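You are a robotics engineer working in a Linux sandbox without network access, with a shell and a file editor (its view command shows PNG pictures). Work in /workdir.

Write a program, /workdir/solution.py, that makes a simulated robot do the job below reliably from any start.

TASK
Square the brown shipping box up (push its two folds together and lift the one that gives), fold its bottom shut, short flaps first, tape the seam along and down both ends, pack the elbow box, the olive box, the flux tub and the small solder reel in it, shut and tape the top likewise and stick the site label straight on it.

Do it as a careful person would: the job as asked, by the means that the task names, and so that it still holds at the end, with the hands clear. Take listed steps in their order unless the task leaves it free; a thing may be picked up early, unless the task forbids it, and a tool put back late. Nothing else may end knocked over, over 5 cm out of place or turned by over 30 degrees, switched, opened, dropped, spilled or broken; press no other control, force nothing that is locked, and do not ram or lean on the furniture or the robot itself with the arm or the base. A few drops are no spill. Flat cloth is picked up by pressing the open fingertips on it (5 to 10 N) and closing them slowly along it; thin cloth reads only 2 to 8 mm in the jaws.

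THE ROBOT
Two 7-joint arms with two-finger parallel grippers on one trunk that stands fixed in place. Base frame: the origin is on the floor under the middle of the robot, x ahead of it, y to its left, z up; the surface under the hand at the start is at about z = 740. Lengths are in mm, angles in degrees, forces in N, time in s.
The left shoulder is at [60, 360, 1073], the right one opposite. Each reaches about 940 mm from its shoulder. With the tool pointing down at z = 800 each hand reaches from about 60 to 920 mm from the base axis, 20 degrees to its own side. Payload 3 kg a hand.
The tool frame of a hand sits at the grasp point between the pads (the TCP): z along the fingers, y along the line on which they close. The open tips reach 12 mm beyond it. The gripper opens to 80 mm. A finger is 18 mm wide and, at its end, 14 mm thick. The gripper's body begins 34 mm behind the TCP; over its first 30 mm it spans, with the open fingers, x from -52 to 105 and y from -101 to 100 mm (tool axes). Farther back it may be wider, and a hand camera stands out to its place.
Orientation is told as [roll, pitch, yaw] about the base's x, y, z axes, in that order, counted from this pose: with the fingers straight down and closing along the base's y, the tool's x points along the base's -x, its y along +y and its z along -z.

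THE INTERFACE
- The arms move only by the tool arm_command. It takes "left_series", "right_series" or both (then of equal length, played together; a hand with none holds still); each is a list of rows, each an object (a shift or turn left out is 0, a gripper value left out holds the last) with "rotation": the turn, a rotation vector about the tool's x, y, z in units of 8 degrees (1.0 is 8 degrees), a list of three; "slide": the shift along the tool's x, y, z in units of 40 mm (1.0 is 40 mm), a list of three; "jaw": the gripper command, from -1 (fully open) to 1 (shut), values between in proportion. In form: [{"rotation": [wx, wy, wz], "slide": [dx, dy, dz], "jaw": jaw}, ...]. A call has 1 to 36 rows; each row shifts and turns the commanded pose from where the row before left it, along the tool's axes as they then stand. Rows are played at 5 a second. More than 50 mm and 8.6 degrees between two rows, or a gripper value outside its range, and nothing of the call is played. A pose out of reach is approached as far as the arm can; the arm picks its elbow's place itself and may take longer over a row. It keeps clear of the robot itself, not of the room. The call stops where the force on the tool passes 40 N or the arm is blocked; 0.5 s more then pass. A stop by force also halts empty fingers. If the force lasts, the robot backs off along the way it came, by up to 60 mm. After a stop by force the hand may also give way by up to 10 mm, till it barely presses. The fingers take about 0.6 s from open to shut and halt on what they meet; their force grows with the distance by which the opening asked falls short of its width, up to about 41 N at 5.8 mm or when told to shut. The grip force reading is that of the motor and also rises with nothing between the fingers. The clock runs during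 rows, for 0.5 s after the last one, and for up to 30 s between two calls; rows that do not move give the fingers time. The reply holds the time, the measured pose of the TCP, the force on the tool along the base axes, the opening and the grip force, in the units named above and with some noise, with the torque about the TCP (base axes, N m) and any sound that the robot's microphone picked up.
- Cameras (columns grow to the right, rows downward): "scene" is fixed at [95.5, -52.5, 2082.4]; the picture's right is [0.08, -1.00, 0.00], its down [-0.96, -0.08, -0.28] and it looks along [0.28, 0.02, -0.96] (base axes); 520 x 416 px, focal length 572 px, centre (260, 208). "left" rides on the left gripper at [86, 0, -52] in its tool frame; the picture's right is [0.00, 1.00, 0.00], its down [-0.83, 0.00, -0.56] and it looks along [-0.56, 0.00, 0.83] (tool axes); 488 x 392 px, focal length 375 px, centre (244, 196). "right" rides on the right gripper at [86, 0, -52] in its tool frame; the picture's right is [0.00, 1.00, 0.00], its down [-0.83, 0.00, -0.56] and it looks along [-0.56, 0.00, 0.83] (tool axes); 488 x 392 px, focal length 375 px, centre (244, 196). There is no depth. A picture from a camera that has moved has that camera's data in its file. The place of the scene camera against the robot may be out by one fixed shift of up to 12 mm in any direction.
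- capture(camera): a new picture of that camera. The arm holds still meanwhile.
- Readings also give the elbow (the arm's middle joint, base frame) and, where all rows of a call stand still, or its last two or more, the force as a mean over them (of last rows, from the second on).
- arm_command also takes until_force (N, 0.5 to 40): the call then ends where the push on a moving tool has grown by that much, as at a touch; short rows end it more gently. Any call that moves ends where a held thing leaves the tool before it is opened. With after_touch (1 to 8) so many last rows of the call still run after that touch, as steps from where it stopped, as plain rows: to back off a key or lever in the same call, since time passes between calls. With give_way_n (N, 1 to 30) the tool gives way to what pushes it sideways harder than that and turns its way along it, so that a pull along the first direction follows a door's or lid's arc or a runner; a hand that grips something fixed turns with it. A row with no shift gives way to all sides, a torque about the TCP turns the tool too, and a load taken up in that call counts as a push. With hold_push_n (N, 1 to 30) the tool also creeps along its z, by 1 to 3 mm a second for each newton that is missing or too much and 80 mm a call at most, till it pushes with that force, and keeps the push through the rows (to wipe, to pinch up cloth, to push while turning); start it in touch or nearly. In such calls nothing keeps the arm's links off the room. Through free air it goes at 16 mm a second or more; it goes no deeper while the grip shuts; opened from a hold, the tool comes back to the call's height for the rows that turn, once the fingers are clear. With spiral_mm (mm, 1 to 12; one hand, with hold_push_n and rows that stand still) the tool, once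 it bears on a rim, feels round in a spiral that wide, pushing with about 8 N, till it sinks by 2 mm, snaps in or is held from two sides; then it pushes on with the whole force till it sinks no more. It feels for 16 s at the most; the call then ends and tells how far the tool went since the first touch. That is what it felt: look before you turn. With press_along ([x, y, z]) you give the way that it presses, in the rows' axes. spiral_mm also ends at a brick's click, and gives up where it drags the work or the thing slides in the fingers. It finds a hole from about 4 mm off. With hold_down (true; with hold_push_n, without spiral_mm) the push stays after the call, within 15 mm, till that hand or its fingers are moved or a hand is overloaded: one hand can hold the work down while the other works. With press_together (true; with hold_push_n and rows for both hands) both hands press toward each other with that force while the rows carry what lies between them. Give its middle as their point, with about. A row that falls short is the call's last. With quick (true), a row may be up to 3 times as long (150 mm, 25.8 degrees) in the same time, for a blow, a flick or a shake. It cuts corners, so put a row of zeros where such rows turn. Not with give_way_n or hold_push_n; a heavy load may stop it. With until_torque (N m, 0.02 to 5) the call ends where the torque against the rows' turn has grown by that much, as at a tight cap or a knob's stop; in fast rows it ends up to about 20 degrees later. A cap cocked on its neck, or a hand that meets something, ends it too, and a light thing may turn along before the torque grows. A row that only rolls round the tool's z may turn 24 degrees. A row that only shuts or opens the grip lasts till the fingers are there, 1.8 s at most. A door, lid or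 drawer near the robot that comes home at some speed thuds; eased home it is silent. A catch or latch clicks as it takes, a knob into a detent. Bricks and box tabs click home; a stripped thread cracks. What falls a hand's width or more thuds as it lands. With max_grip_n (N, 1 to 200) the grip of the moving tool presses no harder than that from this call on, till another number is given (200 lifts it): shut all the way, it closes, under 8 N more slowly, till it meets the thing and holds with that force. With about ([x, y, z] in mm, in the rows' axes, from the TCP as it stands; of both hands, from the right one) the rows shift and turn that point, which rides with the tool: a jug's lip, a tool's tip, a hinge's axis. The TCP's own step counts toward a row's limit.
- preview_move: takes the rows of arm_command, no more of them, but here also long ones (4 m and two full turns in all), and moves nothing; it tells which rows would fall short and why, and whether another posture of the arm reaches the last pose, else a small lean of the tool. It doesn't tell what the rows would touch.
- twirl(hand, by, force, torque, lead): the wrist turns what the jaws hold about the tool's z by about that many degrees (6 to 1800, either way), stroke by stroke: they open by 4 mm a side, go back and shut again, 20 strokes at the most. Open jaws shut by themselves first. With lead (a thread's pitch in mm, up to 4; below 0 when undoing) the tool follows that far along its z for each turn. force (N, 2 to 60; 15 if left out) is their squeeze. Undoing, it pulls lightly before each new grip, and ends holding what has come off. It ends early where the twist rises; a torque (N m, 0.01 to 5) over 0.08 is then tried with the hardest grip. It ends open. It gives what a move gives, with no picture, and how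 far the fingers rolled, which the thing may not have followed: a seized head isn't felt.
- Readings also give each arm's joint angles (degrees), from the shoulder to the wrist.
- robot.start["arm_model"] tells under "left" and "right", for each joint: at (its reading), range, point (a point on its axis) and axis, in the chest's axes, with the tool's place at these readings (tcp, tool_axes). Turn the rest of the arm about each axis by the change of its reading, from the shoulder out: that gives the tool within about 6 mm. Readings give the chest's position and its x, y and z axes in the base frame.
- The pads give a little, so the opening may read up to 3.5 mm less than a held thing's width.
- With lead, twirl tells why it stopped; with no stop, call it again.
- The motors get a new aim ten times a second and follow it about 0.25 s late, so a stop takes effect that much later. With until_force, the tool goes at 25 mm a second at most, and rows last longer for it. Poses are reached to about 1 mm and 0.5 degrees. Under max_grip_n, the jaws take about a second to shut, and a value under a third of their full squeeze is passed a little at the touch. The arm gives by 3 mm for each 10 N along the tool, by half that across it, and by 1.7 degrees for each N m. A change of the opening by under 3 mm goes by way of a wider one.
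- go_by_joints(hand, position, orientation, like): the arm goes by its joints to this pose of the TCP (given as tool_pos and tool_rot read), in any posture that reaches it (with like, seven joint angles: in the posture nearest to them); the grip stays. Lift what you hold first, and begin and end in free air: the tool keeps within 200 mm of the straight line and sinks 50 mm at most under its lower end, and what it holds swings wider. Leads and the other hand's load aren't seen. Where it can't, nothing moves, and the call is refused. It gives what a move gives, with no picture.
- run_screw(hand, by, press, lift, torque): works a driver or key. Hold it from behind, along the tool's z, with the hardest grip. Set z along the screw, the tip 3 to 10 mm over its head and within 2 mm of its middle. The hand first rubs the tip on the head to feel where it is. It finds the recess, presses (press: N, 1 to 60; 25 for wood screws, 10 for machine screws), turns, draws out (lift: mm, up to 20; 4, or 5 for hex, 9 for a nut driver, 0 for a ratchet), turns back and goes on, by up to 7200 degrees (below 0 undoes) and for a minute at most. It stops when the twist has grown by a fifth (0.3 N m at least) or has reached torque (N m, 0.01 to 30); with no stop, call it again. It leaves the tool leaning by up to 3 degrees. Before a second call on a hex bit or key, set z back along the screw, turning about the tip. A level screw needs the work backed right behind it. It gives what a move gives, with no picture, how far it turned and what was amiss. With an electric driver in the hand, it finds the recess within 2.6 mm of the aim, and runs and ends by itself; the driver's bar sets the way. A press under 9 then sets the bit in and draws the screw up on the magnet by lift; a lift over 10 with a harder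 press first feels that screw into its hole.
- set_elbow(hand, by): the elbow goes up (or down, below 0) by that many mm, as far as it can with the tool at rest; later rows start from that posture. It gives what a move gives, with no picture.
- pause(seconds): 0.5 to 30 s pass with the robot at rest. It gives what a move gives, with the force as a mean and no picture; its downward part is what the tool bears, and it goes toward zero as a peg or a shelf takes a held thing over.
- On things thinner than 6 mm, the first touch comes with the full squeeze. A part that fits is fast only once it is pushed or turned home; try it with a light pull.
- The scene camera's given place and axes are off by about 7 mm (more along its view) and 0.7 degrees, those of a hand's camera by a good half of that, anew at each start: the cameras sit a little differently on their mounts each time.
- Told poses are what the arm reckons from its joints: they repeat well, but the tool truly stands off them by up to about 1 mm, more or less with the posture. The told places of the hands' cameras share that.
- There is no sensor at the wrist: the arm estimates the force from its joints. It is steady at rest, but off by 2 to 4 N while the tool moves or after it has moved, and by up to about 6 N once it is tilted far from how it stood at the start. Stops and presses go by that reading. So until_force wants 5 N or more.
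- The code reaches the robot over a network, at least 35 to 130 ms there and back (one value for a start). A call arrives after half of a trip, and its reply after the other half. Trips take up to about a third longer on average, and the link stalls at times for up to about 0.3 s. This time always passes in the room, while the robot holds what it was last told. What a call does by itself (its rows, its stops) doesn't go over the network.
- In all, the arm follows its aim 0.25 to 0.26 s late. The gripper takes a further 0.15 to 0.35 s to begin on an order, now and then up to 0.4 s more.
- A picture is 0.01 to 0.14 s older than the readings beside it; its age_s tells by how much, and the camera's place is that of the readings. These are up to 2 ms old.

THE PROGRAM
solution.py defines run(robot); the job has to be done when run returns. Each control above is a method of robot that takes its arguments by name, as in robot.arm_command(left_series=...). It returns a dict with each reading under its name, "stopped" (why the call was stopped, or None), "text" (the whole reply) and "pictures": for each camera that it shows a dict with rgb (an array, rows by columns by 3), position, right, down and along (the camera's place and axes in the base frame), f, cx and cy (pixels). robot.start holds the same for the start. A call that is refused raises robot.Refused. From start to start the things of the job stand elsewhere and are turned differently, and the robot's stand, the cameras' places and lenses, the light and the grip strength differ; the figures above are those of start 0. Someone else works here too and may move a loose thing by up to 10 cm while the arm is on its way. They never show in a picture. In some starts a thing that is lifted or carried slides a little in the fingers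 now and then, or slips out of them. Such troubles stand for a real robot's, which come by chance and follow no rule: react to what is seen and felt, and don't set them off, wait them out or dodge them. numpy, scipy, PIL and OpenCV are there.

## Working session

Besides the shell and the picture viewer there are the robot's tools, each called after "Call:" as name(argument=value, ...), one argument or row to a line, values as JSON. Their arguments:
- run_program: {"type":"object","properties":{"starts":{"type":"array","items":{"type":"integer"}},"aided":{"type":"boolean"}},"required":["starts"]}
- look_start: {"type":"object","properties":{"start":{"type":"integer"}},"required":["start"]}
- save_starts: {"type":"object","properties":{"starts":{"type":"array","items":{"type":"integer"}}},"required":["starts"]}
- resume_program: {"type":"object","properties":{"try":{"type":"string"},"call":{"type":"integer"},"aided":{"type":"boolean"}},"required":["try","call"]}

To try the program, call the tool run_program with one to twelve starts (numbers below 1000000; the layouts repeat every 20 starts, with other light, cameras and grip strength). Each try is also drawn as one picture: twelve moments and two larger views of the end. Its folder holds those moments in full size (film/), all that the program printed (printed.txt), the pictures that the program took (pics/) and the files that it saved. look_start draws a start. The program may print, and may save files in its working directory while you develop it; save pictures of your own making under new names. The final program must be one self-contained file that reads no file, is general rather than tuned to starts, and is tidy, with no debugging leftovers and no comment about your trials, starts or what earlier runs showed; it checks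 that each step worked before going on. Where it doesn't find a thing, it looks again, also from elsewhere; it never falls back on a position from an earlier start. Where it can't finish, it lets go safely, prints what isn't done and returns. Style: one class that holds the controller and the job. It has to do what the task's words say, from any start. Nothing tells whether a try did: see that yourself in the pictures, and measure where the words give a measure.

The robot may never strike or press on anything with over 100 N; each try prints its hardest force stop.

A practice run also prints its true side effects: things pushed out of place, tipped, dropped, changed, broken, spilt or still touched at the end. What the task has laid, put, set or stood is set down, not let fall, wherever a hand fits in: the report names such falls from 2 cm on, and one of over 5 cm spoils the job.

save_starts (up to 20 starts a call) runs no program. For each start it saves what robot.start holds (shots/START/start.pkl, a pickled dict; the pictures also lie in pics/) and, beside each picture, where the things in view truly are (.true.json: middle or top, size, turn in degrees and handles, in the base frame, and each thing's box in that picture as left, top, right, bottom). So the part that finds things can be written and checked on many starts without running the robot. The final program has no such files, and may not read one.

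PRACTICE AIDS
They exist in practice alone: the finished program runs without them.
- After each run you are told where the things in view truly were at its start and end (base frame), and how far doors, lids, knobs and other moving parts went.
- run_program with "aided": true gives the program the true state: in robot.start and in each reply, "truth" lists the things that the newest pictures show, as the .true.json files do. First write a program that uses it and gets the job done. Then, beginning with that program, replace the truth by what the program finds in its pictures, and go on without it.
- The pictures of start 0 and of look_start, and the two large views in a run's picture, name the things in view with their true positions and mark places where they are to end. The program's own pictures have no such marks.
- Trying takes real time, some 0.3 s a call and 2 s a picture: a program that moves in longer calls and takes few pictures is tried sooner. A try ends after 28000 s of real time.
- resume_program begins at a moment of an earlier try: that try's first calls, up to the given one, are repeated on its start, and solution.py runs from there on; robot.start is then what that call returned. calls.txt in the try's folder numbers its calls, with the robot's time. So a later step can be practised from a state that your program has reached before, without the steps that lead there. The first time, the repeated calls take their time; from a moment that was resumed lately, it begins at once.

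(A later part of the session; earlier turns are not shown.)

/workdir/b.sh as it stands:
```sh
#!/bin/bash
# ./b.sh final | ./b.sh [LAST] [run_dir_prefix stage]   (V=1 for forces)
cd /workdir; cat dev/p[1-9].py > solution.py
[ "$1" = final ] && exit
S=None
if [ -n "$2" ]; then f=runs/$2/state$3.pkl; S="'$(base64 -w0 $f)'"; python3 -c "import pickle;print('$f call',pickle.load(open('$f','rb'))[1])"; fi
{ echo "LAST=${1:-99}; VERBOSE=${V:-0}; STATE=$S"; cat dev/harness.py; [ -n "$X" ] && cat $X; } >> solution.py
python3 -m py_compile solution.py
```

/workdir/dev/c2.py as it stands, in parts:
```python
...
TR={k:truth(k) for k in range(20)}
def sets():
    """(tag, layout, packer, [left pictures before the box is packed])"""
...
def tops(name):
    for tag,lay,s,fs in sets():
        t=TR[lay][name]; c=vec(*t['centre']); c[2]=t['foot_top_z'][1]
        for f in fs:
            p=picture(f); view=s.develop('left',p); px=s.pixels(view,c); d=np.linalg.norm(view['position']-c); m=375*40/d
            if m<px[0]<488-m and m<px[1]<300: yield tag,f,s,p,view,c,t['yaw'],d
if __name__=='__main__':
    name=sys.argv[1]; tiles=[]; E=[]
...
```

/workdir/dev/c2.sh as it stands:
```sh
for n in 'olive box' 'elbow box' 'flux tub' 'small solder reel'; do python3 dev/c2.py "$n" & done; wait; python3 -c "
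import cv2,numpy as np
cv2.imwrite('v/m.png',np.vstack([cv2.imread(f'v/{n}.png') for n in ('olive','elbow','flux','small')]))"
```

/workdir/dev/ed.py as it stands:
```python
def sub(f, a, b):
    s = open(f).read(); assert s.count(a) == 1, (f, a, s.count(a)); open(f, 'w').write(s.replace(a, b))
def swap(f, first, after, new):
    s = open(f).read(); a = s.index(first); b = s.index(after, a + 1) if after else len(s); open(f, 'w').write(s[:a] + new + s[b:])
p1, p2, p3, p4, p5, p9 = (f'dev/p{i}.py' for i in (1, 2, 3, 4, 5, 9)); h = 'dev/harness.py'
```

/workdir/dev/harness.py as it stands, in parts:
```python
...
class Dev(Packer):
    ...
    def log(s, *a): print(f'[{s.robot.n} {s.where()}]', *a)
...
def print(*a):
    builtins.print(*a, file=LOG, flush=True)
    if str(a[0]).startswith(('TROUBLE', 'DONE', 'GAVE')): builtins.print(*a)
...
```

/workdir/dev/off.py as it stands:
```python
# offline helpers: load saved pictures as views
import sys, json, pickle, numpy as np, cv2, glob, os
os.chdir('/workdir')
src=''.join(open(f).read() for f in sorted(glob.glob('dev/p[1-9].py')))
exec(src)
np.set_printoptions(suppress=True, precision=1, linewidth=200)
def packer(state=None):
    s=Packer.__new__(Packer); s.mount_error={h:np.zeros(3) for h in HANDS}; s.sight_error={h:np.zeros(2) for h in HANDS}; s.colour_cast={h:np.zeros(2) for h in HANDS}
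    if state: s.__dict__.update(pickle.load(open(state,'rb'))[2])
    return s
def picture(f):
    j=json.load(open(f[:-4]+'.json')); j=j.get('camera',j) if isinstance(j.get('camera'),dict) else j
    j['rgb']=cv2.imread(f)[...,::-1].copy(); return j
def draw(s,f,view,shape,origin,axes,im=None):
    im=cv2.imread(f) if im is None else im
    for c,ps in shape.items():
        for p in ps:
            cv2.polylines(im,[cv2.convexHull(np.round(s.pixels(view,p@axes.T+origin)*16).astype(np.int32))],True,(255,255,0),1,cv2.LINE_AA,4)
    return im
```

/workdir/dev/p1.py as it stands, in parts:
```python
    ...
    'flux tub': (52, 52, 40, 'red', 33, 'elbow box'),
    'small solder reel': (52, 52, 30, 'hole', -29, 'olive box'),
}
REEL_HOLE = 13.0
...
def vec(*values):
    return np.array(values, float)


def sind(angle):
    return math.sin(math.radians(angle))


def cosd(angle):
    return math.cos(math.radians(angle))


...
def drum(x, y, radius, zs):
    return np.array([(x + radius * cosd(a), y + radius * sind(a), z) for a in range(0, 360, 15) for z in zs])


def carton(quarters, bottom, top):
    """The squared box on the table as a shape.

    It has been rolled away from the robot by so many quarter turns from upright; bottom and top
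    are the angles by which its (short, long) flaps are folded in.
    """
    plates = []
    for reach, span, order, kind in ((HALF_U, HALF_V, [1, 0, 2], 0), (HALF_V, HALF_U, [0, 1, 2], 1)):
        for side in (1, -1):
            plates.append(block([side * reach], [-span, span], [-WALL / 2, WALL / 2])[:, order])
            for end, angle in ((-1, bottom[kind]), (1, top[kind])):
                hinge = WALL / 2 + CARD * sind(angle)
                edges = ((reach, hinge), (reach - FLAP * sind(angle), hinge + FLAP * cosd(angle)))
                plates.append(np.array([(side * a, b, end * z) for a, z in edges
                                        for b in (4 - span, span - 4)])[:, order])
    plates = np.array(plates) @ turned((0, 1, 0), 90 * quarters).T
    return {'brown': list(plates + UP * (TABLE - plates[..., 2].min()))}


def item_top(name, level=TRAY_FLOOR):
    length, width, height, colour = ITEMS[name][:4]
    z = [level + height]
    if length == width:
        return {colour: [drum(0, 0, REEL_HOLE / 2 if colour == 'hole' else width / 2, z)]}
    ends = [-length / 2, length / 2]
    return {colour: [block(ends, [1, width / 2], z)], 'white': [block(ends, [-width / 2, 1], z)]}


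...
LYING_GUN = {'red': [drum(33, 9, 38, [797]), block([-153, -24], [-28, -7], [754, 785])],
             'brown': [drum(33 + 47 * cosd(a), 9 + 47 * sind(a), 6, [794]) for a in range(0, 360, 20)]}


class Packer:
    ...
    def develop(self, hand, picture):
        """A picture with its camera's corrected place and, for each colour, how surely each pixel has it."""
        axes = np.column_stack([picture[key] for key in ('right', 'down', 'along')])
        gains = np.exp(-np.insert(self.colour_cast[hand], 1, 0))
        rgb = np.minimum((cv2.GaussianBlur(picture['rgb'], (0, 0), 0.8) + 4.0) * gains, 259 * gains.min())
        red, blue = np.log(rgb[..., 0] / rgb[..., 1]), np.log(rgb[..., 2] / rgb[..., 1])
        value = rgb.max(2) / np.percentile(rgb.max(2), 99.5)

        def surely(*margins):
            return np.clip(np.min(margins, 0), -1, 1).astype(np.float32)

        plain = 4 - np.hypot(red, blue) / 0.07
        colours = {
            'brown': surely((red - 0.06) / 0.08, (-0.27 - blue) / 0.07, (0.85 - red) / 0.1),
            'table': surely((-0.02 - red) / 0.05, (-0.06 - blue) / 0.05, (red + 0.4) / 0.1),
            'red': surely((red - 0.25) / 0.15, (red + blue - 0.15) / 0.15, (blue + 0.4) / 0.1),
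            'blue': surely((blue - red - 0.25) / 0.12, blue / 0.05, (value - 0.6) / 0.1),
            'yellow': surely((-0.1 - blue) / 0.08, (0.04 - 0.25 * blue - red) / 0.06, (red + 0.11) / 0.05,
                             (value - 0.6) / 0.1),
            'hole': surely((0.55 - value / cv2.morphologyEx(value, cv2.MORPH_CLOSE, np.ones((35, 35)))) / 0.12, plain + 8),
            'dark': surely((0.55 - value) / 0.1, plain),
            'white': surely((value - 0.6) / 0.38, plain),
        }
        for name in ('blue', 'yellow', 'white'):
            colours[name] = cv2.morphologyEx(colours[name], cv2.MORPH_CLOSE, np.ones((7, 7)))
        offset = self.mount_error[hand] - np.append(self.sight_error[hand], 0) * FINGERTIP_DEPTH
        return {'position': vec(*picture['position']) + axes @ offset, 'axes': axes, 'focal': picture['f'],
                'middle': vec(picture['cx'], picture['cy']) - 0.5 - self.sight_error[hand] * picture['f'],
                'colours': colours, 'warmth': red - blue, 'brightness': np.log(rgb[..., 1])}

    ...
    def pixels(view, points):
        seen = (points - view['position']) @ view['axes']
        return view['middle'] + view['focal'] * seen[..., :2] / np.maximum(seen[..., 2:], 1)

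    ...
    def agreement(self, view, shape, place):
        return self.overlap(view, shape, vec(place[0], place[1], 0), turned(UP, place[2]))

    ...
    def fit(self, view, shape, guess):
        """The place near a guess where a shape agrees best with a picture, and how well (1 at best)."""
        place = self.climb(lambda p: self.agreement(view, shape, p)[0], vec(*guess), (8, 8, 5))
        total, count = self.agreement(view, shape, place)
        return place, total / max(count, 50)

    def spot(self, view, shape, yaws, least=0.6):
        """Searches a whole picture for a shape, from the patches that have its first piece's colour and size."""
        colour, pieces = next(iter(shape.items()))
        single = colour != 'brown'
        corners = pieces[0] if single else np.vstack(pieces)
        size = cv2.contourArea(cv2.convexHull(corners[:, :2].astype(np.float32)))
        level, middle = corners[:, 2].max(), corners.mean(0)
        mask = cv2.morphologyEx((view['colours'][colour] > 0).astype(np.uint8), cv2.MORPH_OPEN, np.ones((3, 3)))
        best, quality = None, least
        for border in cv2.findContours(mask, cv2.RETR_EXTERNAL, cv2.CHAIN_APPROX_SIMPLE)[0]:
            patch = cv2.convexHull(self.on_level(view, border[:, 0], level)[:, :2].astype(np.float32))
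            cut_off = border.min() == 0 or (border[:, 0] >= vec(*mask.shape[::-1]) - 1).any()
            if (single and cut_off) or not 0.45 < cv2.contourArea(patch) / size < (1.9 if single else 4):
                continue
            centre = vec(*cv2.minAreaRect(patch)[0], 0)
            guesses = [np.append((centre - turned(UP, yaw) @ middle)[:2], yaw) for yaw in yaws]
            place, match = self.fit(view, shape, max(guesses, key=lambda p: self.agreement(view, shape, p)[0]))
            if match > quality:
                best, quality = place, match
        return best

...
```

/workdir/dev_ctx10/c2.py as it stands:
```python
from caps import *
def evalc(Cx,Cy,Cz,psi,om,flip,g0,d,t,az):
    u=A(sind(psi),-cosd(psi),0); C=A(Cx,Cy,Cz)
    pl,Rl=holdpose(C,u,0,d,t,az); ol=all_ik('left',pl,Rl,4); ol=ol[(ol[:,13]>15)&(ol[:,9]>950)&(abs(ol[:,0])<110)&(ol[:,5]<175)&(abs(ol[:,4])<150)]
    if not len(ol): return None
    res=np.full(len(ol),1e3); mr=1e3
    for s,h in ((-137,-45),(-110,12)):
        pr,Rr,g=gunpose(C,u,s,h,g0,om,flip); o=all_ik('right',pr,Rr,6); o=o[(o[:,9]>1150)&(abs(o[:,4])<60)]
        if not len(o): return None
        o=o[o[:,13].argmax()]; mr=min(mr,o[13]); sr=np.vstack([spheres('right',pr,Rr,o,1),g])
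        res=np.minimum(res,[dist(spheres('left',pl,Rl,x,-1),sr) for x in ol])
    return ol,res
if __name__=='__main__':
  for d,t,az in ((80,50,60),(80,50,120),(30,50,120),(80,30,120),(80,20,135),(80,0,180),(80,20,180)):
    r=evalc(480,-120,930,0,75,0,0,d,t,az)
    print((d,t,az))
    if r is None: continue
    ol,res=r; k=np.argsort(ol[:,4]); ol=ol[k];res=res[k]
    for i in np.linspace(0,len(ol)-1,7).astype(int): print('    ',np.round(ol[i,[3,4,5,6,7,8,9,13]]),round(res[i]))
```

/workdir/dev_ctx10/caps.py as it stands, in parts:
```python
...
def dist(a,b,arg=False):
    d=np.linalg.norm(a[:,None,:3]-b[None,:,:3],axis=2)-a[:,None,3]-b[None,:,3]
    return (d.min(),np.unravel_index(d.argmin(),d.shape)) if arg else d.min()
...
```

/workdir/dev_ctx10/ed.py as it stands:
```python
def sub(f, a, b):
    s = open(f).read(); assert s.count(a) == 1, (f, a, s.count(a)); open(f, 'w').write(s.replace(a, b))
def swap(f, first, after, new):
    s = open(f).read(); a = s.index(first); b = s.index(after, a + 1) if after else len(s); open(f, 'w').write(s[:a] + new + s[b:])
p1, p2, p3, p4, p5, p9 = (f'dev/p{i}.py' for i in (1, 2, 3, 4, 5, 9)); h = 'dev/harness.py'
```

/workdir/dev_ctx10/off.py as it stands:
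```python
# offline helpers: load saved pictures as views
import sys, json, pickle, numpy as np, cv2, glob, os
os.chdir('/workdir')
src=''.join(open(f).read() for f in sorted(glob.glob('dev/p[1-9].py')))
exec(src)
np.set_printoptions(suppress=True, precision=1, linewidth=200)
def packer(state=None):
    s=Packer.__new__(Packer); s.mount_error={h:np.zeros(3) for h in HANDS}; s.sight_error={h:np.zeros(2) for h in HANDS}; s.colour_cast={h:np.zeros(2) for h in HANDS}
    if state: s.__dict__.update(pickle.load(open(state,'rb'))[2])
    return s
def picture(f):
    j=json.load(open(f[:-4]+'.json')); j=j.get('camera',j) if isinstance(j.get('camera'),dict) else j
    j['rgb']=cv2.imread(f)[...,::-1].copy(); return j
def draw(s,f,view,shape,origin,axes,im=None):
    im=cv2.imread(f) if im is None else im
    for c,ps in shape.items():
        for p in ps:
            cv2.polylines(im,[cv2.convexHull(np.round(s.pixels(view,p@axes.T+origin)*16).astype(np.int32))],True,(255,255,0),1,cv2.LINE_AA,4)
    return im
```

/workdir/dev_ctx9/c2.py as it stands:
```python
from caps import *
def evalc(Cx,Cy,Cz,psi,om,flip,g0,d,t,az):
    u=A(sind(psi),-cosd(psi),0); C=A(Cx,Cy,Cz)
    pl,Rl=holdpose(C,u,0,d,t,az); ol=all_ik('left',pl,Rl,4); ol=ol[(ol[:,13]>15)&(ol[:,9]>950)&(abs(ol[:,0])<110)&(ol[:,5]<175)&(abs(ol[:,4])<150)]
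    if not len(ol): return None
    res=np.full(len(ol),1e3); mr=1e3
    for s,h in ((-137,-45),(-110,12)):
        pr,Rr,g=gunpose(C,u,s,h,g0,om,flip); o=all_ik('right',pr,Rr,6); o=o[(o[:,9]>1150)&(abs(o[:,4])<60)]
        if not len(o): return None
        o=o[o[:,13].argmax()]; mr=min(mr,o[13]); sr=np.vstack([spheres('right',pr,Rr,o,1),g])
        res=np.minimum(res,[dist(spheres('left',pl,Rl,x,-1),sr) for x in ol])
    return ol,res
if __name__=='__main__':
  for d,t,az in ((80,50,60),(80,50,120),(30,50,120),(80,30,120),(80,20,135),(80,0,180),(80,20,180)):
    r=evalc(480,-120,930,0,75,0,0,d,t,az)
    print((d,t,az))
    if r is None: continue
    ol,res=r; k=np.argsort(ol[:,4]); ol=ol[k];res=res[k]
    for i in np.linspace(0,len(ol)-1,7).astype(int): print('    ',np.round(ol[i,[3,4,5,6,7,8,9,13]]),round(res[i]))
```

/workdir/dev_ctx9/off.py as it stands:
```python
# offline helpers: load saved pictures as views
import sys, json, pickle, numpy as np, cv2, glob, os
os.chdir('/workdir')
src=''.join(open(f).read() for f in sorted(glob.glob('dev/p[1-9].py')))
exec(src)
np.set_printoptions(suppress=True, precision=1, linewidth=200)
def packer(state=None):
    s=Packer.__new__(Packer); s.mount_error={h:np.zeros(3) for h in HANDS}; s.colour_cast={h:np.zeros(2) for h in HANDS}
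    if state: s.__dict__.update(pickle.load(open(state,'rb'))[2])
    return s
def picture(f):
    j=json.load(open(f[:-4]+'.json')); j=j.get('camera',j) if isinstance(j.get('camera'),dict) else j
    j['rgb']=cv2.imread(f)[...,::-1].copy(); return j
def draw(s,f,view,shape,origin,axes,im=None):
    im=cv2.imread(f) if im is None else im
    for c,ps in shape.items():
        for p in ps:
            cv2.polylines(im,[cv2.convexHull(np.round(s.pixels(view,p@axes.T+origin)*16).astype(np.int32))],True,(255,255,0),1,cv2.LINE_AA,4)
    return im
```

```bash
cd /workdir; cat > dev/c4.py <<'E'
exec(open('dev/c2.py').read().split("if __name__")[0])
name='small solder reel'; tiles=[]; seen={}
for tag,f,s,p,view,c,yaw,d in tops(name):
    if seen.get(tag,0)>=2: continue
    g=np.stack(np.meshgrid(np.arange(-45,45),np.arange(-45,45)),-1).reshape(-1,2)
    pts=c+np.column_stack([g,np.zeros(len(g))]); px=s.pixels(view,pts).reshape(90,90,2).astype(np.float32)
    im=cv2.remap(p['rgb'][...,::-1].copy(),px[...,0],px[...,1],cv2.INTER_LINEAR)
    gains=np.exp(-np.insert(s.colour_cast['left'],1,0))[::-1]
    x=(im+4.0)*gains; r=np.hypot(*g.T).reshape(90,90); ring=x[(r>12)&(r<20)]; m=np.median(ring,0); hole=np.median(x[r<4],0)
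    seen[tag]=seen.get(tag,0)+1
    print(tag,f[-12:-9],int(d),'ring',m.round(),np.log(m[[2,0]]/m[1]).round(2).tolist(),'hole',hole.round(), end=' | ')
    cv2.putText(im,f'{tag} {d:.0f}',(0,10),0,0.33,(0,255,255)); tiles.append(im)
tiles=tiles[:85]; tiles+=[tiles[0]*0]*(-len(tiles)%17)
cv2.imwrite('v/m.png',np.vstack([np.hstack(tiles[i:i+17]) for i in range(0,len(tiles),17)]))
E
python3 dev/c4.py | cut -c1-6000
```

```text
117 002 521 ring [ 81. 113.  56.] [-0.71, -0.33] hole [21. 24. 18.] | 117 006 535 ring [ 73. 102.  47.] [-0.77, -0.34] hole [19. 23. 14.] | 112 002 554 ring [ 86. 120.  50.] [-0.87, -0.33] hole [10. 15.  6.] | 112 006 514 ring [115. 141.  84.] [-0.51, -0.2] hole [10. 12. 10.] | 111 000 279 ring [ 70. 105.  26.] [-1.39, -0.41] hole [12. 14. 10.] | 111 002 547 ring [101. 134.  78.] [-0.55, -0.29] hole [12. 18.  9.] | 109 002 512 ring [66. 95. 30.] [-1.14, -0.36] hole [14. 18. 12.] | 109 234 216 ring [50. 72. 20.] [-1.31, -0.36] hole [ 9. 15.  5.] | 107 002 505 ring [ 80. 118.  35.] [-1.21, -0.39] hole [29. 32. 24.] | 107 232 309 ring [114. 143.  77.] [-0.61, -0.23] hole [23. 29. 19.] | 106 002 499 ring [67. 99. 29.] [-1.23, -0.38] hole [21. 24. 21.] | 106 237 211 ring [ 69. 101.  27.] [-1.33, -0.39] hole [17. 25.  6.] | 105 002 512 ring [218. 234. 226.] [-0.03, -0.07] hole [105. 112. 110.] | 105 006 530 ring [ 75. 107.  43.] [-0.91, -0.35] hole [42. 60. 22.] | 104 002 525 ring [63. 92. 26.] [-1.25, -0.39] hole [ 8. 11.  7.] | 104 006 496 ring [100. 127.  86.] [-0.39, -0.24] hole [26. 29. 27.] | 101 000 363 ring [174. 205. 173.] [-0.17, -0.17] hole [10. 14.  9.] | 101 002 541 ring [104. 148.  59.] [-0.92, -0.35] hole [11. 18.  8.] | 100 002 498 ring [52. 75. 22.] [-1.23, -0.36] hole [20. 23. 14.] | 100 220 304 ring [ 98. 116.  78.] [-0.4, -0.17] hole [17.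 20. 15.] | 119 002 521 ring [ 81. 121.  34.] [-1.27, -0.4] hole [21. 33. 13.] | 119 006 503 ring [232. 248. 232.] [-0.07, -0.07] hole [37. 46. 41.] | 116 002 516 ring [ 85. 116.  43.] [-0.98, -0.31] hole [25. 30. 22.] | 115 002 495 ring [52. 75. 22.] [-1.24, -0.37] hole [12. 14. 12.] | 103 000 381 ring [61. 90. 29.] [-1.13, -0.39] hole [13. 20.  8.] | 103 002 529 ring [ 72. 106.  35.] [-1.11, -0.38] hole [18. 23. 13.] | 118 002 560 ring [160. 182. 157.] [-0.15, -0.13] hole [15. 18. 13.] | 118 006 514 ring [62. 88. 29.] [-1.12, -0.35] hole [7. 9. 6.] | 114 002 535 ring [137. 152. 102.] [-0.4, -0.11] hole [44. 47. 28.] | 114 014 283 ring [62. 86. 29.] [-1.09, -0.33] hole [6. 7. 6.] | 113 002 506 ring [ 89. 126.  41.] [-1.11, -0.35] hole [25. 30. 17.] | 113 221 297 ring [ 96. 126.  63.] [-0.69, -0.27] hole [24. 30. 20.] | 110 000 396 ring [64. 93. 29.] [-1.16, -0.38] hole [17. 19. 16.] | 110 002 538 ring [64. 94. 27.] [-1.24, -0.39] hole [10. 16.  8.] | 108 002 510 ring [67. 94. 36.] [-0.97, -0.34] hole [26. 33. 22.] | 108 006 500 ring [65. 91. 36.] [-0.93, -0.34] hole [23. 24. 20.] | 102 000 346 ring [50. 74. 21.] [-1.24, -0.39] hole [11. 16.  7.] | 102 002 526 ring [ 67. 100.  28.] [-1.27, -0.4] hole [21. 27. 14.] | 7 002 489 ring [62. 89. 25.] [-1.26, -0.37] hole [14. 17. 11.] | 5 002 516 ring [218. 233. 228.] [-0.02, -0.07] hole [27. 30. 28.] | 5 006 535 ring [60. 85. 34.] [-0.92, -0.35] hole [19. 25. 14.] | 4 002 529 ring [ 72. 106.  37.] [-1.06, -0.38] hole [10. 14.  8.] | 4 006 499 ring [149. 179. 145.] [-0.21, -0.18] hole [25. 27. 25.] | 3 002 531 ring [60. 87. 28.] [-1.12, -0.38] hole [14. 19. 11.] | 3 006 531 ring [190. 206. 197.] [-0.05, -0.08] hole [16. 20. 15.] | 6 002 488 ring [ 79. 115.  34.] [-1.23, -0.38] hole [31. 33. 28.] | 6 244 272 ring [ 74. 110.  28.]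 [-1.38, -0.4] hole [8. 8. 8.] | 14 002 537 ring [118. 136.  89.] [-0.43, -0.14] hole [ 93. 105.  72.] | 14 014 284 ring [ 70. 100.  30.] [-1.2, -0.35] hole [5. 7. 5.] | 11 002 545 ring [102. 134.  77.] [-0.55, -0.27] hole [13. 19.  9.] | 11 006 503 ring [ 94. 121.  58.] [-0.73, -0.25] hole [12. 16. 10.] | 0 002 504 ring [ 77. 112.  33.] [-1.24, -0.37] hole [18. 18. 15.] | 0 188 310 ring [108. 137.  92.] [-0.39, -0.24] hole [20. 26. 15.] | 17 002 514 ring [66. 92. 42.] [-0.78, -0.33] hole [14. 17. 11.] | 17 006 529 ring [62. 86. 39.] [-0.78, -0.32] hole [16. 22. 13.] | 1 000 317 ring [66. 95. 25.] [-1.34, -0.37] hole [ 9. 12.  8.] | 1 002 554 ring [ 72. 100.  38.] [-0.96, -0.33] hole [ 7. 10.  6.] | 19 002 528 ring [ 93. 136.  38.] [-1.29, -0.38] hole [16. 26. 10.] | 19 006 508 ring [270. 259. 255.] [-0.02, 0.04] hole [33. 41. 35.] | 18 000 342 ring [ 77. 112.  37.] [-1.11, -0.38] hole [16. 19. 16.] | 18 002 547 ring [248. 258. 239.] [-0.08, -0.04] hole [15. 24. 22.] | 301 000 326 ring [ 72. 104.  30.] [-1.23, -0.37] hole [16. 20. 12.] | 310 000 316 ring [64. 93. 31.] [-1.09, -0.37] hole [13. 17. 10.] | 318 000 375 ring [ 68. 100.  27.] [-1.31, -0.39] hole [10. 14.  9.] | 322 000 388 ring [53. 79. 25.] [-1.15, -0.4] hole [10. 15.  7.] | 323 000 378 ring [65. 94. 35.] [-0.99, -0.36] hole [15. 21. 10.] | 342 000 354 ring [64. 94. 31.] [-1.11, -0.38] hole [17. 22. 10.] | 343 000 336 ring [55. 82. 26.] [-1.14, -0.39] hole [ 9. 13.  5.] | 350 000 326 ring [66. 98. 31.] [-1.15, -0.4] hole [19. 23. 11.] | 
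```

View /workdir/v/m.png

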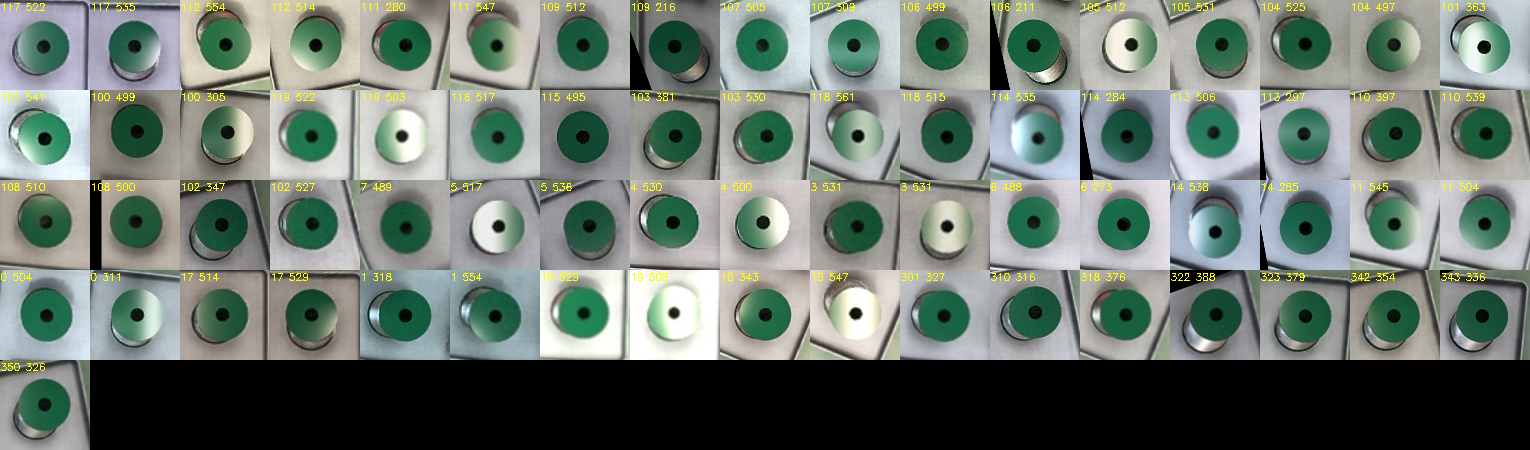

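```bash
cd /workdir; cat > /tmp/e.py <<'E'
exec(open('dev/ed.py').read())
sub(p1,"surely((0.55 - value / cv2.morphologyEx(value, cv2.MORPH_CLOSE, np.ones((35, 35)))) / 0.12, plain + 8),","surely((0.58 - value / cv2.morphologyEx(value, cv2.MORPH_CLOSE, np.ones((35, 35)))) / 0.15),")
E
python3 /tmp/e.py; python3 dev/c2.py 'small solder reel'
```

```text
small solder reel 20 of 181 err [ 0.1 -0.  -2.7] [ 1.6  1.4 57.9] [ 6.5  6.6 89.9]
```

View /workdir/v/small.png

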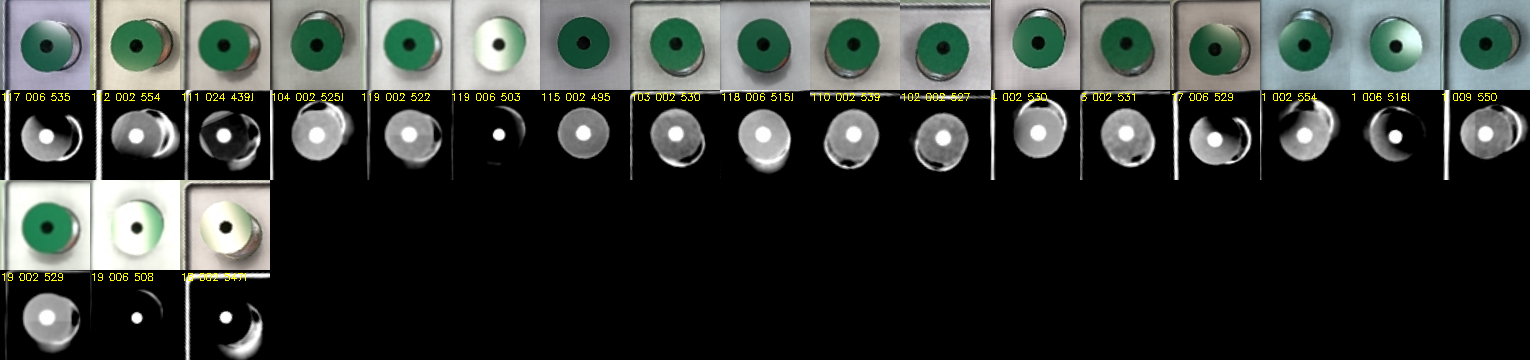

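```bash
cd /workdir; cat > /tmp/e.py <<'E'
exec(open('dev/ed.py').read())
sub(p1,"surely((0.58 - value / cv2.morphologyEx(value, cv2.MORPH_CLOSE, np.ones((35, 35)))) / 0.15),","surely((0.58 - value / cv2.morphologyEx(value, cv2.MORPH_CLOSE, np.ones((27, 27)))) / 0.15,\n                           (0.27 - value) / 0.08),")
E
python3 /tmp/e.py; python3 dev/c2.py 'small solder reel'; cat > dev/c5.py <<'E'
exec(open('dev/c2.py').read().split("if __name__")[0])
name=sys.argv[1]; tiles=[]; n=0
for tag,lay,s,fs in sets():
    t=TR[lay][name]; c=vec(*t['centre'])
    for f in fs:
        p=picture(f); view=s.develop('left',p); place=s.spot(view,item_top(name),range(0,360,15)); n+=1
        if place is not None and math.dist(place[:2],c[:2])>14:
            px=s.pixels(view,vec(place[0],place[1],774)).astype(int); im=np.pad(p['rgb'][...,::-1],((45,45),(45,45),(0,0)))[px[1]:px[1]+90,px[0]:px[0]+90].copy()
            cv2.putText(im,f'{tag} {f[-12:-9]} {s.fit(view,item_top(name),place)[1]:.2f}',(0,10),0,0.33,(0,255,255)); tiles.append(im)
print(len(tiles),n); tiles=tiles[:102]; tiles+=[tiles[0]*0]*(-len(tiles)%17)
cv2.imwrite('v/m.png',np.vstack([np.hstack(tiles[i:i+17]) for i in range(0,len(tiles),17)]))
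E
python3 dev/c5.py 'small solder reel'
```

```text
small solder reel 42 of 181 err [-0.1 -0.1 -2. ] [ 1.5  1.2 61. ] [ 6.2  4.  89.7]
50 479
```

View /workdir/v/m.png

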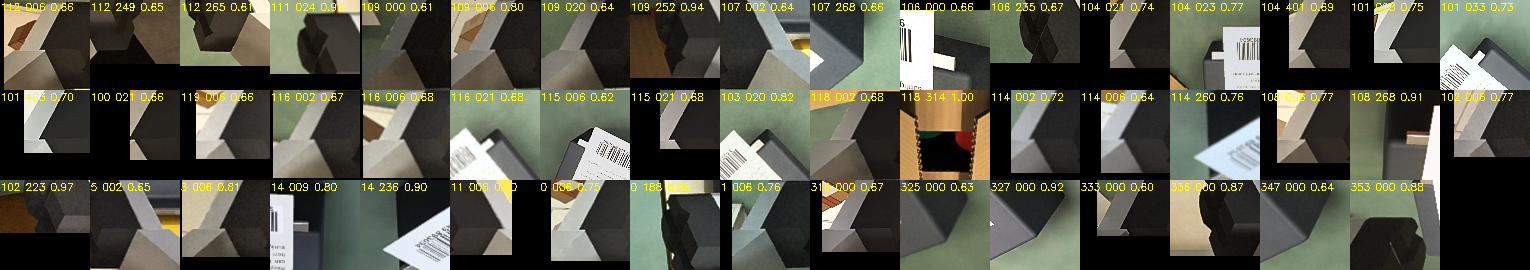

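```bash
cd /workdir; cat > /tmp/e.py <<'E'
exec(open('dev/ed.py').read())
sub(p1,"np.ones((27, 27)))) / 0.15,\n                           (0.27 - value) / 0.08),","np.ones((25, 25)))) / 0.15),\n            'glossy green': surely(np.maximum(-0.08 - red, value - 0.8) / 0.1, (value - 0.22) / 0.05),")
sub(p1,"""    if length == width:
        return {colour: [drum(0, 0, REEL_HOLE / 2 if colour == 'hole' else width / 2, z)]}
""","""    if colour == 'hole':
        return {colour: [drum(0, 0, REEL_HOLE / 2, z)], 'glossy green': ring(0, 0, REEL_HOLE, 4, z)}
    if length == width:
        return {colour: [drum(0, 0, width / 2, z)]}
""")
sub(p1,"def carton(","""def ring(x, y, radius, half_width, zs):
    return [drum(x + radius * cosd(a), y + radius * sind(a), half_width, zs) for a in range(0, 360, 20)]


def carton(""")
sub(p1,"""
             'brown': [drum(33 + 47 * cosd(a), 9 + 47 * sind(a), 6, [794]) for a in range(0, 360, 20)]}""","""
             'brown': ring(33, 9, 47, 6, [794])}""")
E
python3 /tmp/e.py; python3 dev/c2.py 'small solder reel' & python3 dev/c5.py 'small solder reel'; wait; python3 -c "
import cv2,numpy as np
cv2.imwrite('v/m.png',np.vstack([cv2.imread('v/m.png'),cv2.imread('v/small.png')]))"
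```

```text
small solder reel 1 of 181 err [ -0.   -0.1 -12.6] [ 1.7  1.4 49.3] [ 6.4  6.8 89. ]Traceback (most recent call last):
  File "/workdir/dev/c5.py", line 9, in <module>
    cv2.putText(im,f'{tag} {f[-12:-9]} {s.fit(view,item_top(name),place)[1]:.2f}',(0,10),0,0.33,(0,255,255)); tiles.append(im)
    ~~~~~~~~~~~^^^^^^^^^^^^^^^^^^^^^^^^^^^^^^^^^^^^^^^^^^^^^^^^^^^^^^^^^^^^^^^^^^^^^^^^^^^^^^^^^^^^^^^^^^^^^
cv2.error: OpenCV(4.12.0) :-1: error: (-5:Bad argument) in function 'putText'
> Overload resolution failed:
>  - Layout of the output array img is incompatible with cv::Mat
>  - Expected Ptr<cv::UMat> for argument 'img'
```

View /workdir/v/m.png

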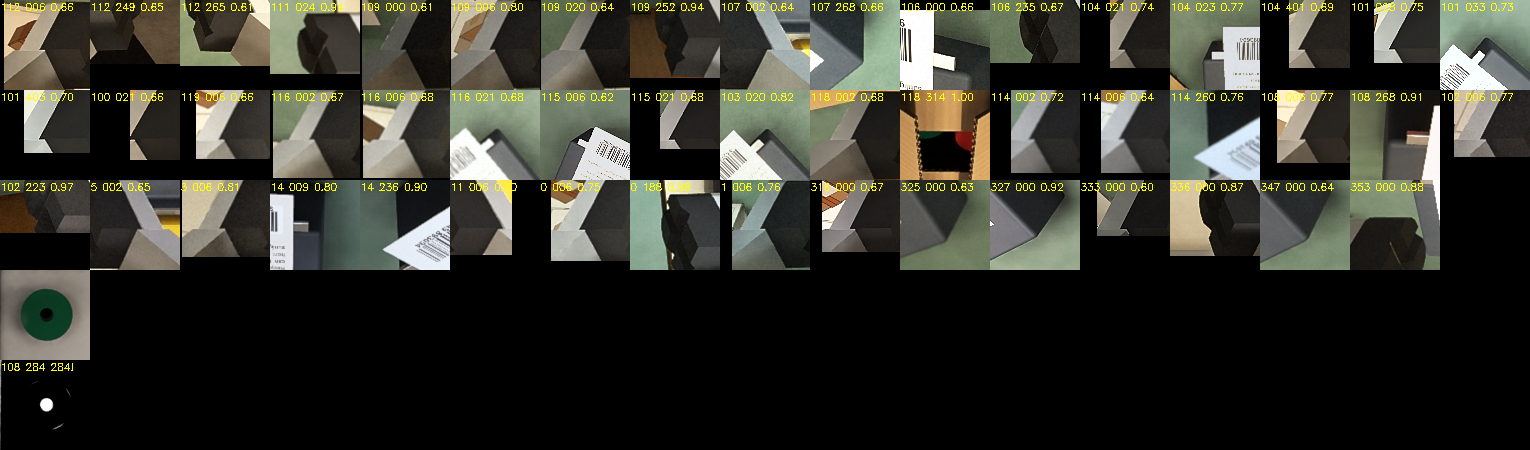

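```bash
cd /workdir; sed -i "s/(value - 0.22) \/ 0.05),/(value - 0.13) \/ 0.05),/; s/ring(0, 0, REEL_HOLE, 4, z)/ring(0, 0, REEL_HOLE, 2, z)/" dev/p1.py
sed -i "s/px=s.pixels(view,vec(place\[0\],place\[1\],774)).astype(int);/px=np.clip(s.pixels(view,vec(place[0],place[1],774)).astype(int),0,(487,391));/; s/^print(len(tiles),n);/print(len(tiles),n); tiles=tiles or [np.zeros((90,90,3),np.uint8)];/" dev/c5.py
python3 dev/c2.py 'small solder reel' & python3 dev/c5.py 'small solder reel'; wait; python3 -c "
import cv2,numpy as np
cv2.imwrite('v/m.png',np.vstack([cv2.imread('v/m.png'),cv2.imread('v/small.png')]))"
```

```text
small solder reel 0 of 181 err [-0.  -0.1 -9. ] [ 1.7  1.4 50.7] [ 6.2  6.6 89.3]
12 479
```

View /workdir/v/m.png

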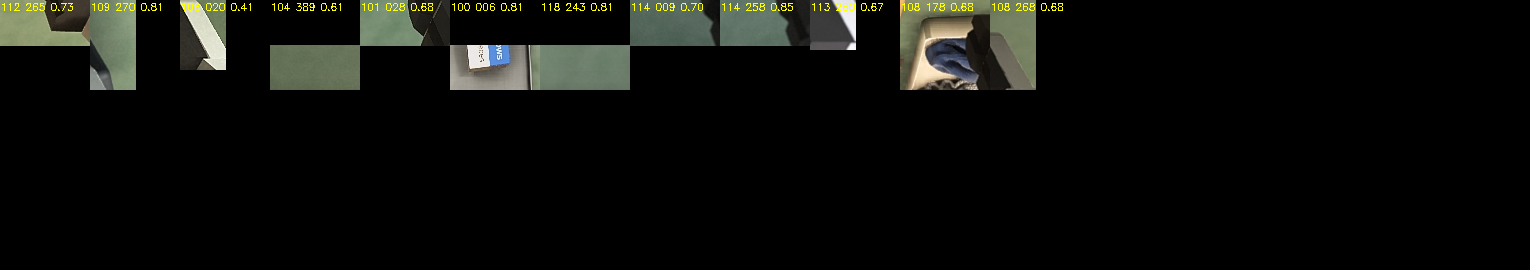

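```bash
cd /workdir; cat > /tmp/e.py <<'E'
exec(open('dev/ed.py').read())
sub(p1,"            if match > quality:\n","            if match > quality and self.agreement(view, {colour: pieces}, place)[0] > 0:\n")
E
python3 /tmp/e.py; python3 dev/c5.py 'small solder reel' & for n in 'olive box' 'elbow box' 'flux tub'; do python3 dev/c5.py "$n" & done; wait; bash dev/c2.sh; ./b.sh
```

```text
1 479
38 479
8 479
1 479
elbow box 11 of 193 err [-0.4  0.6  0.2] [1.8 1.7 0.6] [12.2  6.8  1.8]
flux tub 4 of 181 err [-1.2  0.2 17.7] [ 2.1  1.9 62.4] [ 9.3  5.7 89.8]
olive box 10 of 155 err [-0.5 -0.2 -0. ] [2.  1.9 0.7] [7.  6.7 2.3]
small solder reel 0 of 181 err [-0.  -0.1 -9. ] [ 1.7  1.4 50.7] [ 6.2  6.6 89.3]
```

Call:
run_program(
  starts=[111,117,120,122,123,128,130,133,134,135,138,139],
)

```text
start 111: the program ran to its end; ended at 1128 s after 486 calls; force stops 0; side effects: none; picture: runs/100_start111/film.png
truly, at the start (base frame, mm): elbow box middle [444.0, 267.0, 764.0], turned -168.0 degrees; brown shipping box inside top [425.0, -90.0, 828.0], turned -86.0 degrees; olive box middle [330.0, 334.0, 760.0], turned -168.0 degrees; flux tub middle [346.0, 246.0, 764.0], turned -168.0 degrees; small solder reel middle [429.0, 356.0, 759.0], turned -168.0 degrees; site label middle [614.0, 183.0, 815.0], turned -96.0 degrees; brown shipping box left wall middle [466.0, -51.0, 749.0], turned to 2.0 degrees (shut 90.0, open 0.0); order tray middle [390.0, 301.0, 746.0], turned -168.0 degrees; brown shipping box left top flap middle [556.0, -44.0, 749.0], turned to 0.0 degrees (shut 90.0, open 0.0); brown shipping box front top flap middle [563.0, -79.0, 742.0], turned to 0.0 degrees (shut 90.0, open 0.0); brown shipping box left bottom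 flap middle [377.0, -58.0, 749.0], turned to 0.0 degrees (shut 90.0, open 0.0); brown shipping box front bottom flap middle [375.0, -93.0, 742.0], turned to 0.0 degrees (shut 90.0, open 0.0); brown shipping box back wall middle [482.0, -255.0, 752.0], turned to 178.0 degrees (shut 90.0, open 0.0); brown shipping box back top flap middle [576.0, -248.0, 752.0], turned to 0.0 degrees (shut 90.0, open 0.0); brown shipping box back bottom flap middle [389.0, -263.0, 752.0], turned to 0.0 degrees (shut 90.0, open 0.0); brown shipping box right wall middle [485.0, -291.0, 745.0], turned to 2.0 degrees (shut 90.0, open 0.0)
truly, at the end (base frame, mm): brown shipping box middle [573.0, -159.0, 792.0], turned -90.0 degrees; site label middle [446.0, -161.0, 845.0], turned 179.0 degrees; red tape gun middle [518.0, -444.0, 769.0], turned 2.0 degrees; brown shipping box right top flap middle [485.0, -238.0, 839.0], turned to 89.9 degrees (shut 90.0, open 0.0); order tray middle [390.0, 301.0, 746.0], turned -168.0 degrees; brown shipping box right wall middle [485.0, -281.0, 792.0], turned to 89.1 degrees (shut 90.0, open 0.0); label feeder middle [639.0, 180.0, 777.0], turned -96.0 degrees
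truly, parts that move: brown shipping box left wall turns from 90 (shut) to 0 (open) degrees: 2 at the start, 2 to 130.3 on the way, 89.1 at the end; brown shipping box left top flap turns from 90 (shut) to 0 (open) degrees: 0 at the start, 0 to 148.6 on the way, 89.9 at the end; brown shipping box front top flap turns from 90 (shut) to 0 (open) degrees: 0 at the start, -44.7 to 90.3 on the way, 90.1 at the end; brown shipping box left bottom flap turns from 90 (shut) to 0 (open) degrees: 0 at the start, 0 to 149.8 on the way, 89.7 at the end; brown shipping box front bottom flap turns from 90 (shut) to 0 (open) degrees: 0 at the start, 0 to 90.4 on the way, 90 at the end; brown shipping box back wall turns from 90 (shut) to 0 (open) degrees: 178 at the start, 49.7 to 178 on the way, 90.9 at the end; brown shipping box back top flap turns from 90 (shut) to 0 (open) degrees: 0 at the start, -42.4 to 90.3 on the way, 90.2 at the end; brown shipping box back bottom flap turns from 90 (shut) to 0 (open) degrees: 0 at the start, 0 to 90.3 on the way, 90 at the end
TROUBLE [129] the tape does not stick tape_bottom:1161 tape:1154 run_tape:1104 start_tape:1056
DONE

start 117: the program ran to its end; ended at 998 s after 424 calls; force stops 0; side effects: none; picture: runs/100_start117/film.png
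truly, at the start (base frame, mm): elbow box middle [359.0, 72.0, 764.0], turned 91.0 degrees; brown shipping box inside top [400.0, -135.0, 828.0], turned -90.0 degrees; olive box middle [448.0, 170.0, 760.0], turned 91.0 degrees; flux tub middle [358.0, 172.0, 764.0], turned 91.0 degrees; small solder reel middle [449.0, 68.0, 759.0], turned 91.0 degrees; site label middle [589.0, 90.0, 815.0], turned -90.0 degrees; shipping box leaflet middle [815.0, -220.0, 873.0], turned -90.0 degrees; brown shipping box back top flap middle [539.0, -305.0, 752.0], turned to 0.0 degrees (shut 90.0, open 0.0); label feeder middle [615.0, 90.0, 777.0], turned -90.0 degrees; brown shipping box front top flap middle [539.0, -135.0, 742.0], turned to 0.0 degrees (shut 90.0, open 0.0); brown shipping box back wall middle [445.0, -305.0, 752.0], turned to 178.0 degrees (shut 90.0, open 0.0); brown shipping box left top flap middle [535.0, -100.0, 749.0], turned to 0.0 degrees (shut 90.0, open 0.0); order tray middle [404.0, 117.0, 746.0], turned 91.0 degrees; brown shipping box left wall middle [445.0, -100.0, 749.0], turned to 2.0 degrees (shut 90.0, open 0.0); red tape gun middle [465.0, -539.0, 769.0], turned 0.0 degrees; brown shipping box back bottom flap middle [351.0, -305.0, 752.0], turned to 0.0 degrees (shut 90.0, open 0.0)
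truly, at the end (base frame, mm): brown shipping box middle [577.0, -166.0, 792.0], turned -89.0 degrees; site label middle [448.0, -170.0, 845.0], turned 180.0 degrees; red tape gun middle [464.0, -539.0, 769.0], turned 0.0 degrees; brown shipping box right top flap middle [492.0, -244.0, 839.0], turned to 90.0 degrees (shut 90.0, open 0.0); brown shipping box right wall middle [492.0, -287.0, 792.0], turned to 91.4 degrees (shut 90.0, open 0.0); order tray middle [404.0, 117.0, 746.0], turned 91.0 degrees
truly, parts that move: brown shipping box back top flap turns from 90 (shut) to 0 (open) degrees: 0 at the start, -42.7 to 90.3 on the way, 90.2 at the end; brown shipping box front top flap turns from 90 (shut) to 0 (open) degrees: 0 at the start, -43.5 to 90.3 on the way, 90.1 at the end; brown shipping box back wall turns from 90 (shut) to 0 (open) degrees: 178 at the start, 49.1 to 178 on the way, 88.6 at the end; brown shipping box left top flap turns from 90 (shut) to 0 (open) degrees: 0 at the start, 0 to 149.3 on the way, 90.4 at the end; brown shipping box left wall turns from 90 (shut) to 0 (open) degrees: 2 at the start, 2 to 130.9 on the way, 91.4 at the end; brown shipping box back bottom flap turns from 90 (shut) to 0 (open) degrees: 0 at the start, 0 to 90.3 on the way, 90 at the end; brown shipping box right wall turns from 90 (shut) to 0 (open) degrees: 2 at the start, 2 to 130.9 on the way, 91.4 at the end; brown shipping box right top flap turns from 90 (shut) to 0 (open) degrees: -0 at the start, -0 to 143.5 on the way, 90 at the end
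TROUBLE [15] not found: label survey:621
DONE

start 120: the program ran to its end; ended at 927 s after 362 calls; force stops 0; side effects: none; picture: runs/100_start120/film.png
truly, at the start (base frame, mm): elbow box middle [354.0, 298.0, 764.0], turned 6.0 degrees; brown shipping box inside top [384.0, -153.0, 828.0], turned -73.0 degrees; olive box middle [461.0, 220.0, 760.0], turned 6.0 degrees; flux tub middle [454.0, 310.0, 764.0], turned 6.0 degrees; small solder reel middle [359.0, 208.0, 759.0], turned 6.0 degrees; site label middle [590.0, 60.0, 815.0], turned -108.0 degrees; order tray middle [404.0, 259.0, 746.0], turned 6.0 degrees; shipping box leaflet middle [853.0, -196.0, 873.0], turned -93.0 degrees; label feeder middle [615.0, 52.0, 777.0], turned -108.0 degrees; brown shipping box back top flap middle [566.0, -275.0, 752.0], turned to 0.0 degrees (shut 90.0, open 0.0); brown shipping box front top flap middle [517.0, -112.0, 742.0], turned to 0.0 degrees (shut 90.0, open 0.0); brown shipping box left top flap middle [503.0, -80.0, 749.0], turned to 0.0 degrees (shut 90.0, open 0.0); brown shipping box back wall middle [477.0, -302.0, 752.0], turned to 178.0 degrees (shut 90.0, open 0.0); black van tray middle [615.0, 605.0, 755.0], turned -90.0 degrees; brown shipping box left wall middle [417.0, -106.0, 749.0], turned to 2.0 degrees (shut 90.0, open 0.0)
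truly, at the end (base frame, mm): brown shipping box middle [576.0, -185.0, 792.0], turned -90.0 degrees; site label middle [444.0, -188.0, 845.0], turned 180.0 degrees; brown shipping box right top flap middle [491.0, -263.0, 839.0], turned to 89.9 degrees (shut 90.0, open 0.0); red tape gun middle [527.0, -554.0, 769.0], turned -9.0 degrees; brown shipping box right wall middle [490.0, -306.0, 792.0], turned to 91.1 degrees (shut 90.0, open 0.0); order tray middle [404.0, 259.0, 746.0], turned 6.0 degrees; brown shipping box back top flap middle [446.0, -183.0, 843.0], turned to 90.2 degrees (shut 90.0, open 0.0); brown shipping box front top flap middle [533.0, -186.0, 843.0], turned to 90.1 degrees (shut 90.0, open 0.0)
truly, parts that move: brown shipping box back top flap turns from 90 (shut) to 0 (open) degrees: 0 at the start, -41.8 to 90.3 on the way, 90.2 at the end; brown shipping box front top flap turns from 90 (shut) to 0 (open) degrees: 0 at the start, -43.4 to 90.3 on the way, 90.1 at the end; brown shipping box left top flap turns from 90 (shut) to 0 (open) degrees: 0 at the start, 0 to 145.3 on the way, 89.9 at the end; brown shipping box back wall turns from 90 (shut) to 0 (open) degrees: 178 at the start, 48.7 to 178 on the way, 88.9 at the end; brown shipping box left wall turns from 90 (shut) to 0 (open) degrees: 2 at the start, 2 to 131.3 on the way, 91.1 at the end; brown shipping box back bottom flap turns from 90 (shut) to 0 (open) degrees: 0 at the start, 0 to 90.3 on the way, 90 at the end; brown shipping box right bottom flap turns from 90 (shut) to 0 (open) degrees: -0 at the start, -0 to 146.6 on the way, 89.7 at the end; brown shipping box right wall turns from 90 (shut) to 0 (open) degrees: 2 at the start, 2 to 131.3 on the way, 91.1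 at the end
DONE

start 122: the program ran to its end; ended at 981 s after 392 calls; force stops 0; side effects: none; picture: runs/100_start122/film.png
truly, at the start (base frame, mm): elbow box middle [415.0, 194.0, 764.0], turned 76.0 degrees; brown shipping box inside top [458.0, -37.0, 828.0], turned -98.0 degrees; olive box middle [525.0, 266.0, 760.0], turned 76.0 degrees; flux tub middle [439.0, 291.0, 764.0], turned 76.0 degrees; small solder reel middle [501.0, 167.0, 759.0], turned 76.0 degrees; site label middle [675.0, 143.0, 815.0], turned -80.0 degrees; brown shipping box back top flap middle [572.0, -224.0, 752.0], turned to 0.0 degrees (shut 90.0, open 0.0); order tray middle [469.0, 227.0, 746.0], turned 76.0 degrees; brown shipping box back wall middle [479.0, -211.0, 752.0], turned to 178.0 degrees (shut 90.0, open 0.0); brown shipping box front top flap middle [595.0, -56.0, 742.0], turned to 0.0 degrees (shut 90.0, open 0.0); brown shipping box left top flap middle [596.0, -21.0, 749.0], turned to 0.0 degrees (shut 90.0, open 0.0); brown shipping box left wall middle [507.0, -8.0, 749.0], turned to 2.0 degrees (shut 90.0, open 0.0); label feeder middle [700.0, 148.0, 777.0], turned -80.0 degrees; brown shipping box back bottom flap middle [386.0, -198.0, 752.0], turned to 0.0 degrees (shut 90.0, open 0.0); shipping box leaflet middle [915.0, -111.0, 873.0], turned -98.0 degrees; brown shipping box front bottom flap middle [410.0, -30.0, 742.0], turned to 0.0 degrees (shut 90.0, open 0.0)
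truly, at the end (base frame, mm): brown shipping box middle [575.0, -161.0, 792.0], turned -90.0 degrees; site label middle [446.0, -159.0, 845.0], turned 180.0 degrees; red tape gun middle [522.0, -499.0, 769.0], turned -2.0 degrees; brown shipping box right top flap middle [490.0, -237.0, 839.0], turned to 90.0 degrees (shut 90.0, open 0.0); order tray middle [469.0, 227.0, 746.0], turned 76.0 degrees; brown shipping box right wall middle [488.0, -280.0, 792.0], turned to 91.5 degrees (shut 90.0, open 0.0)
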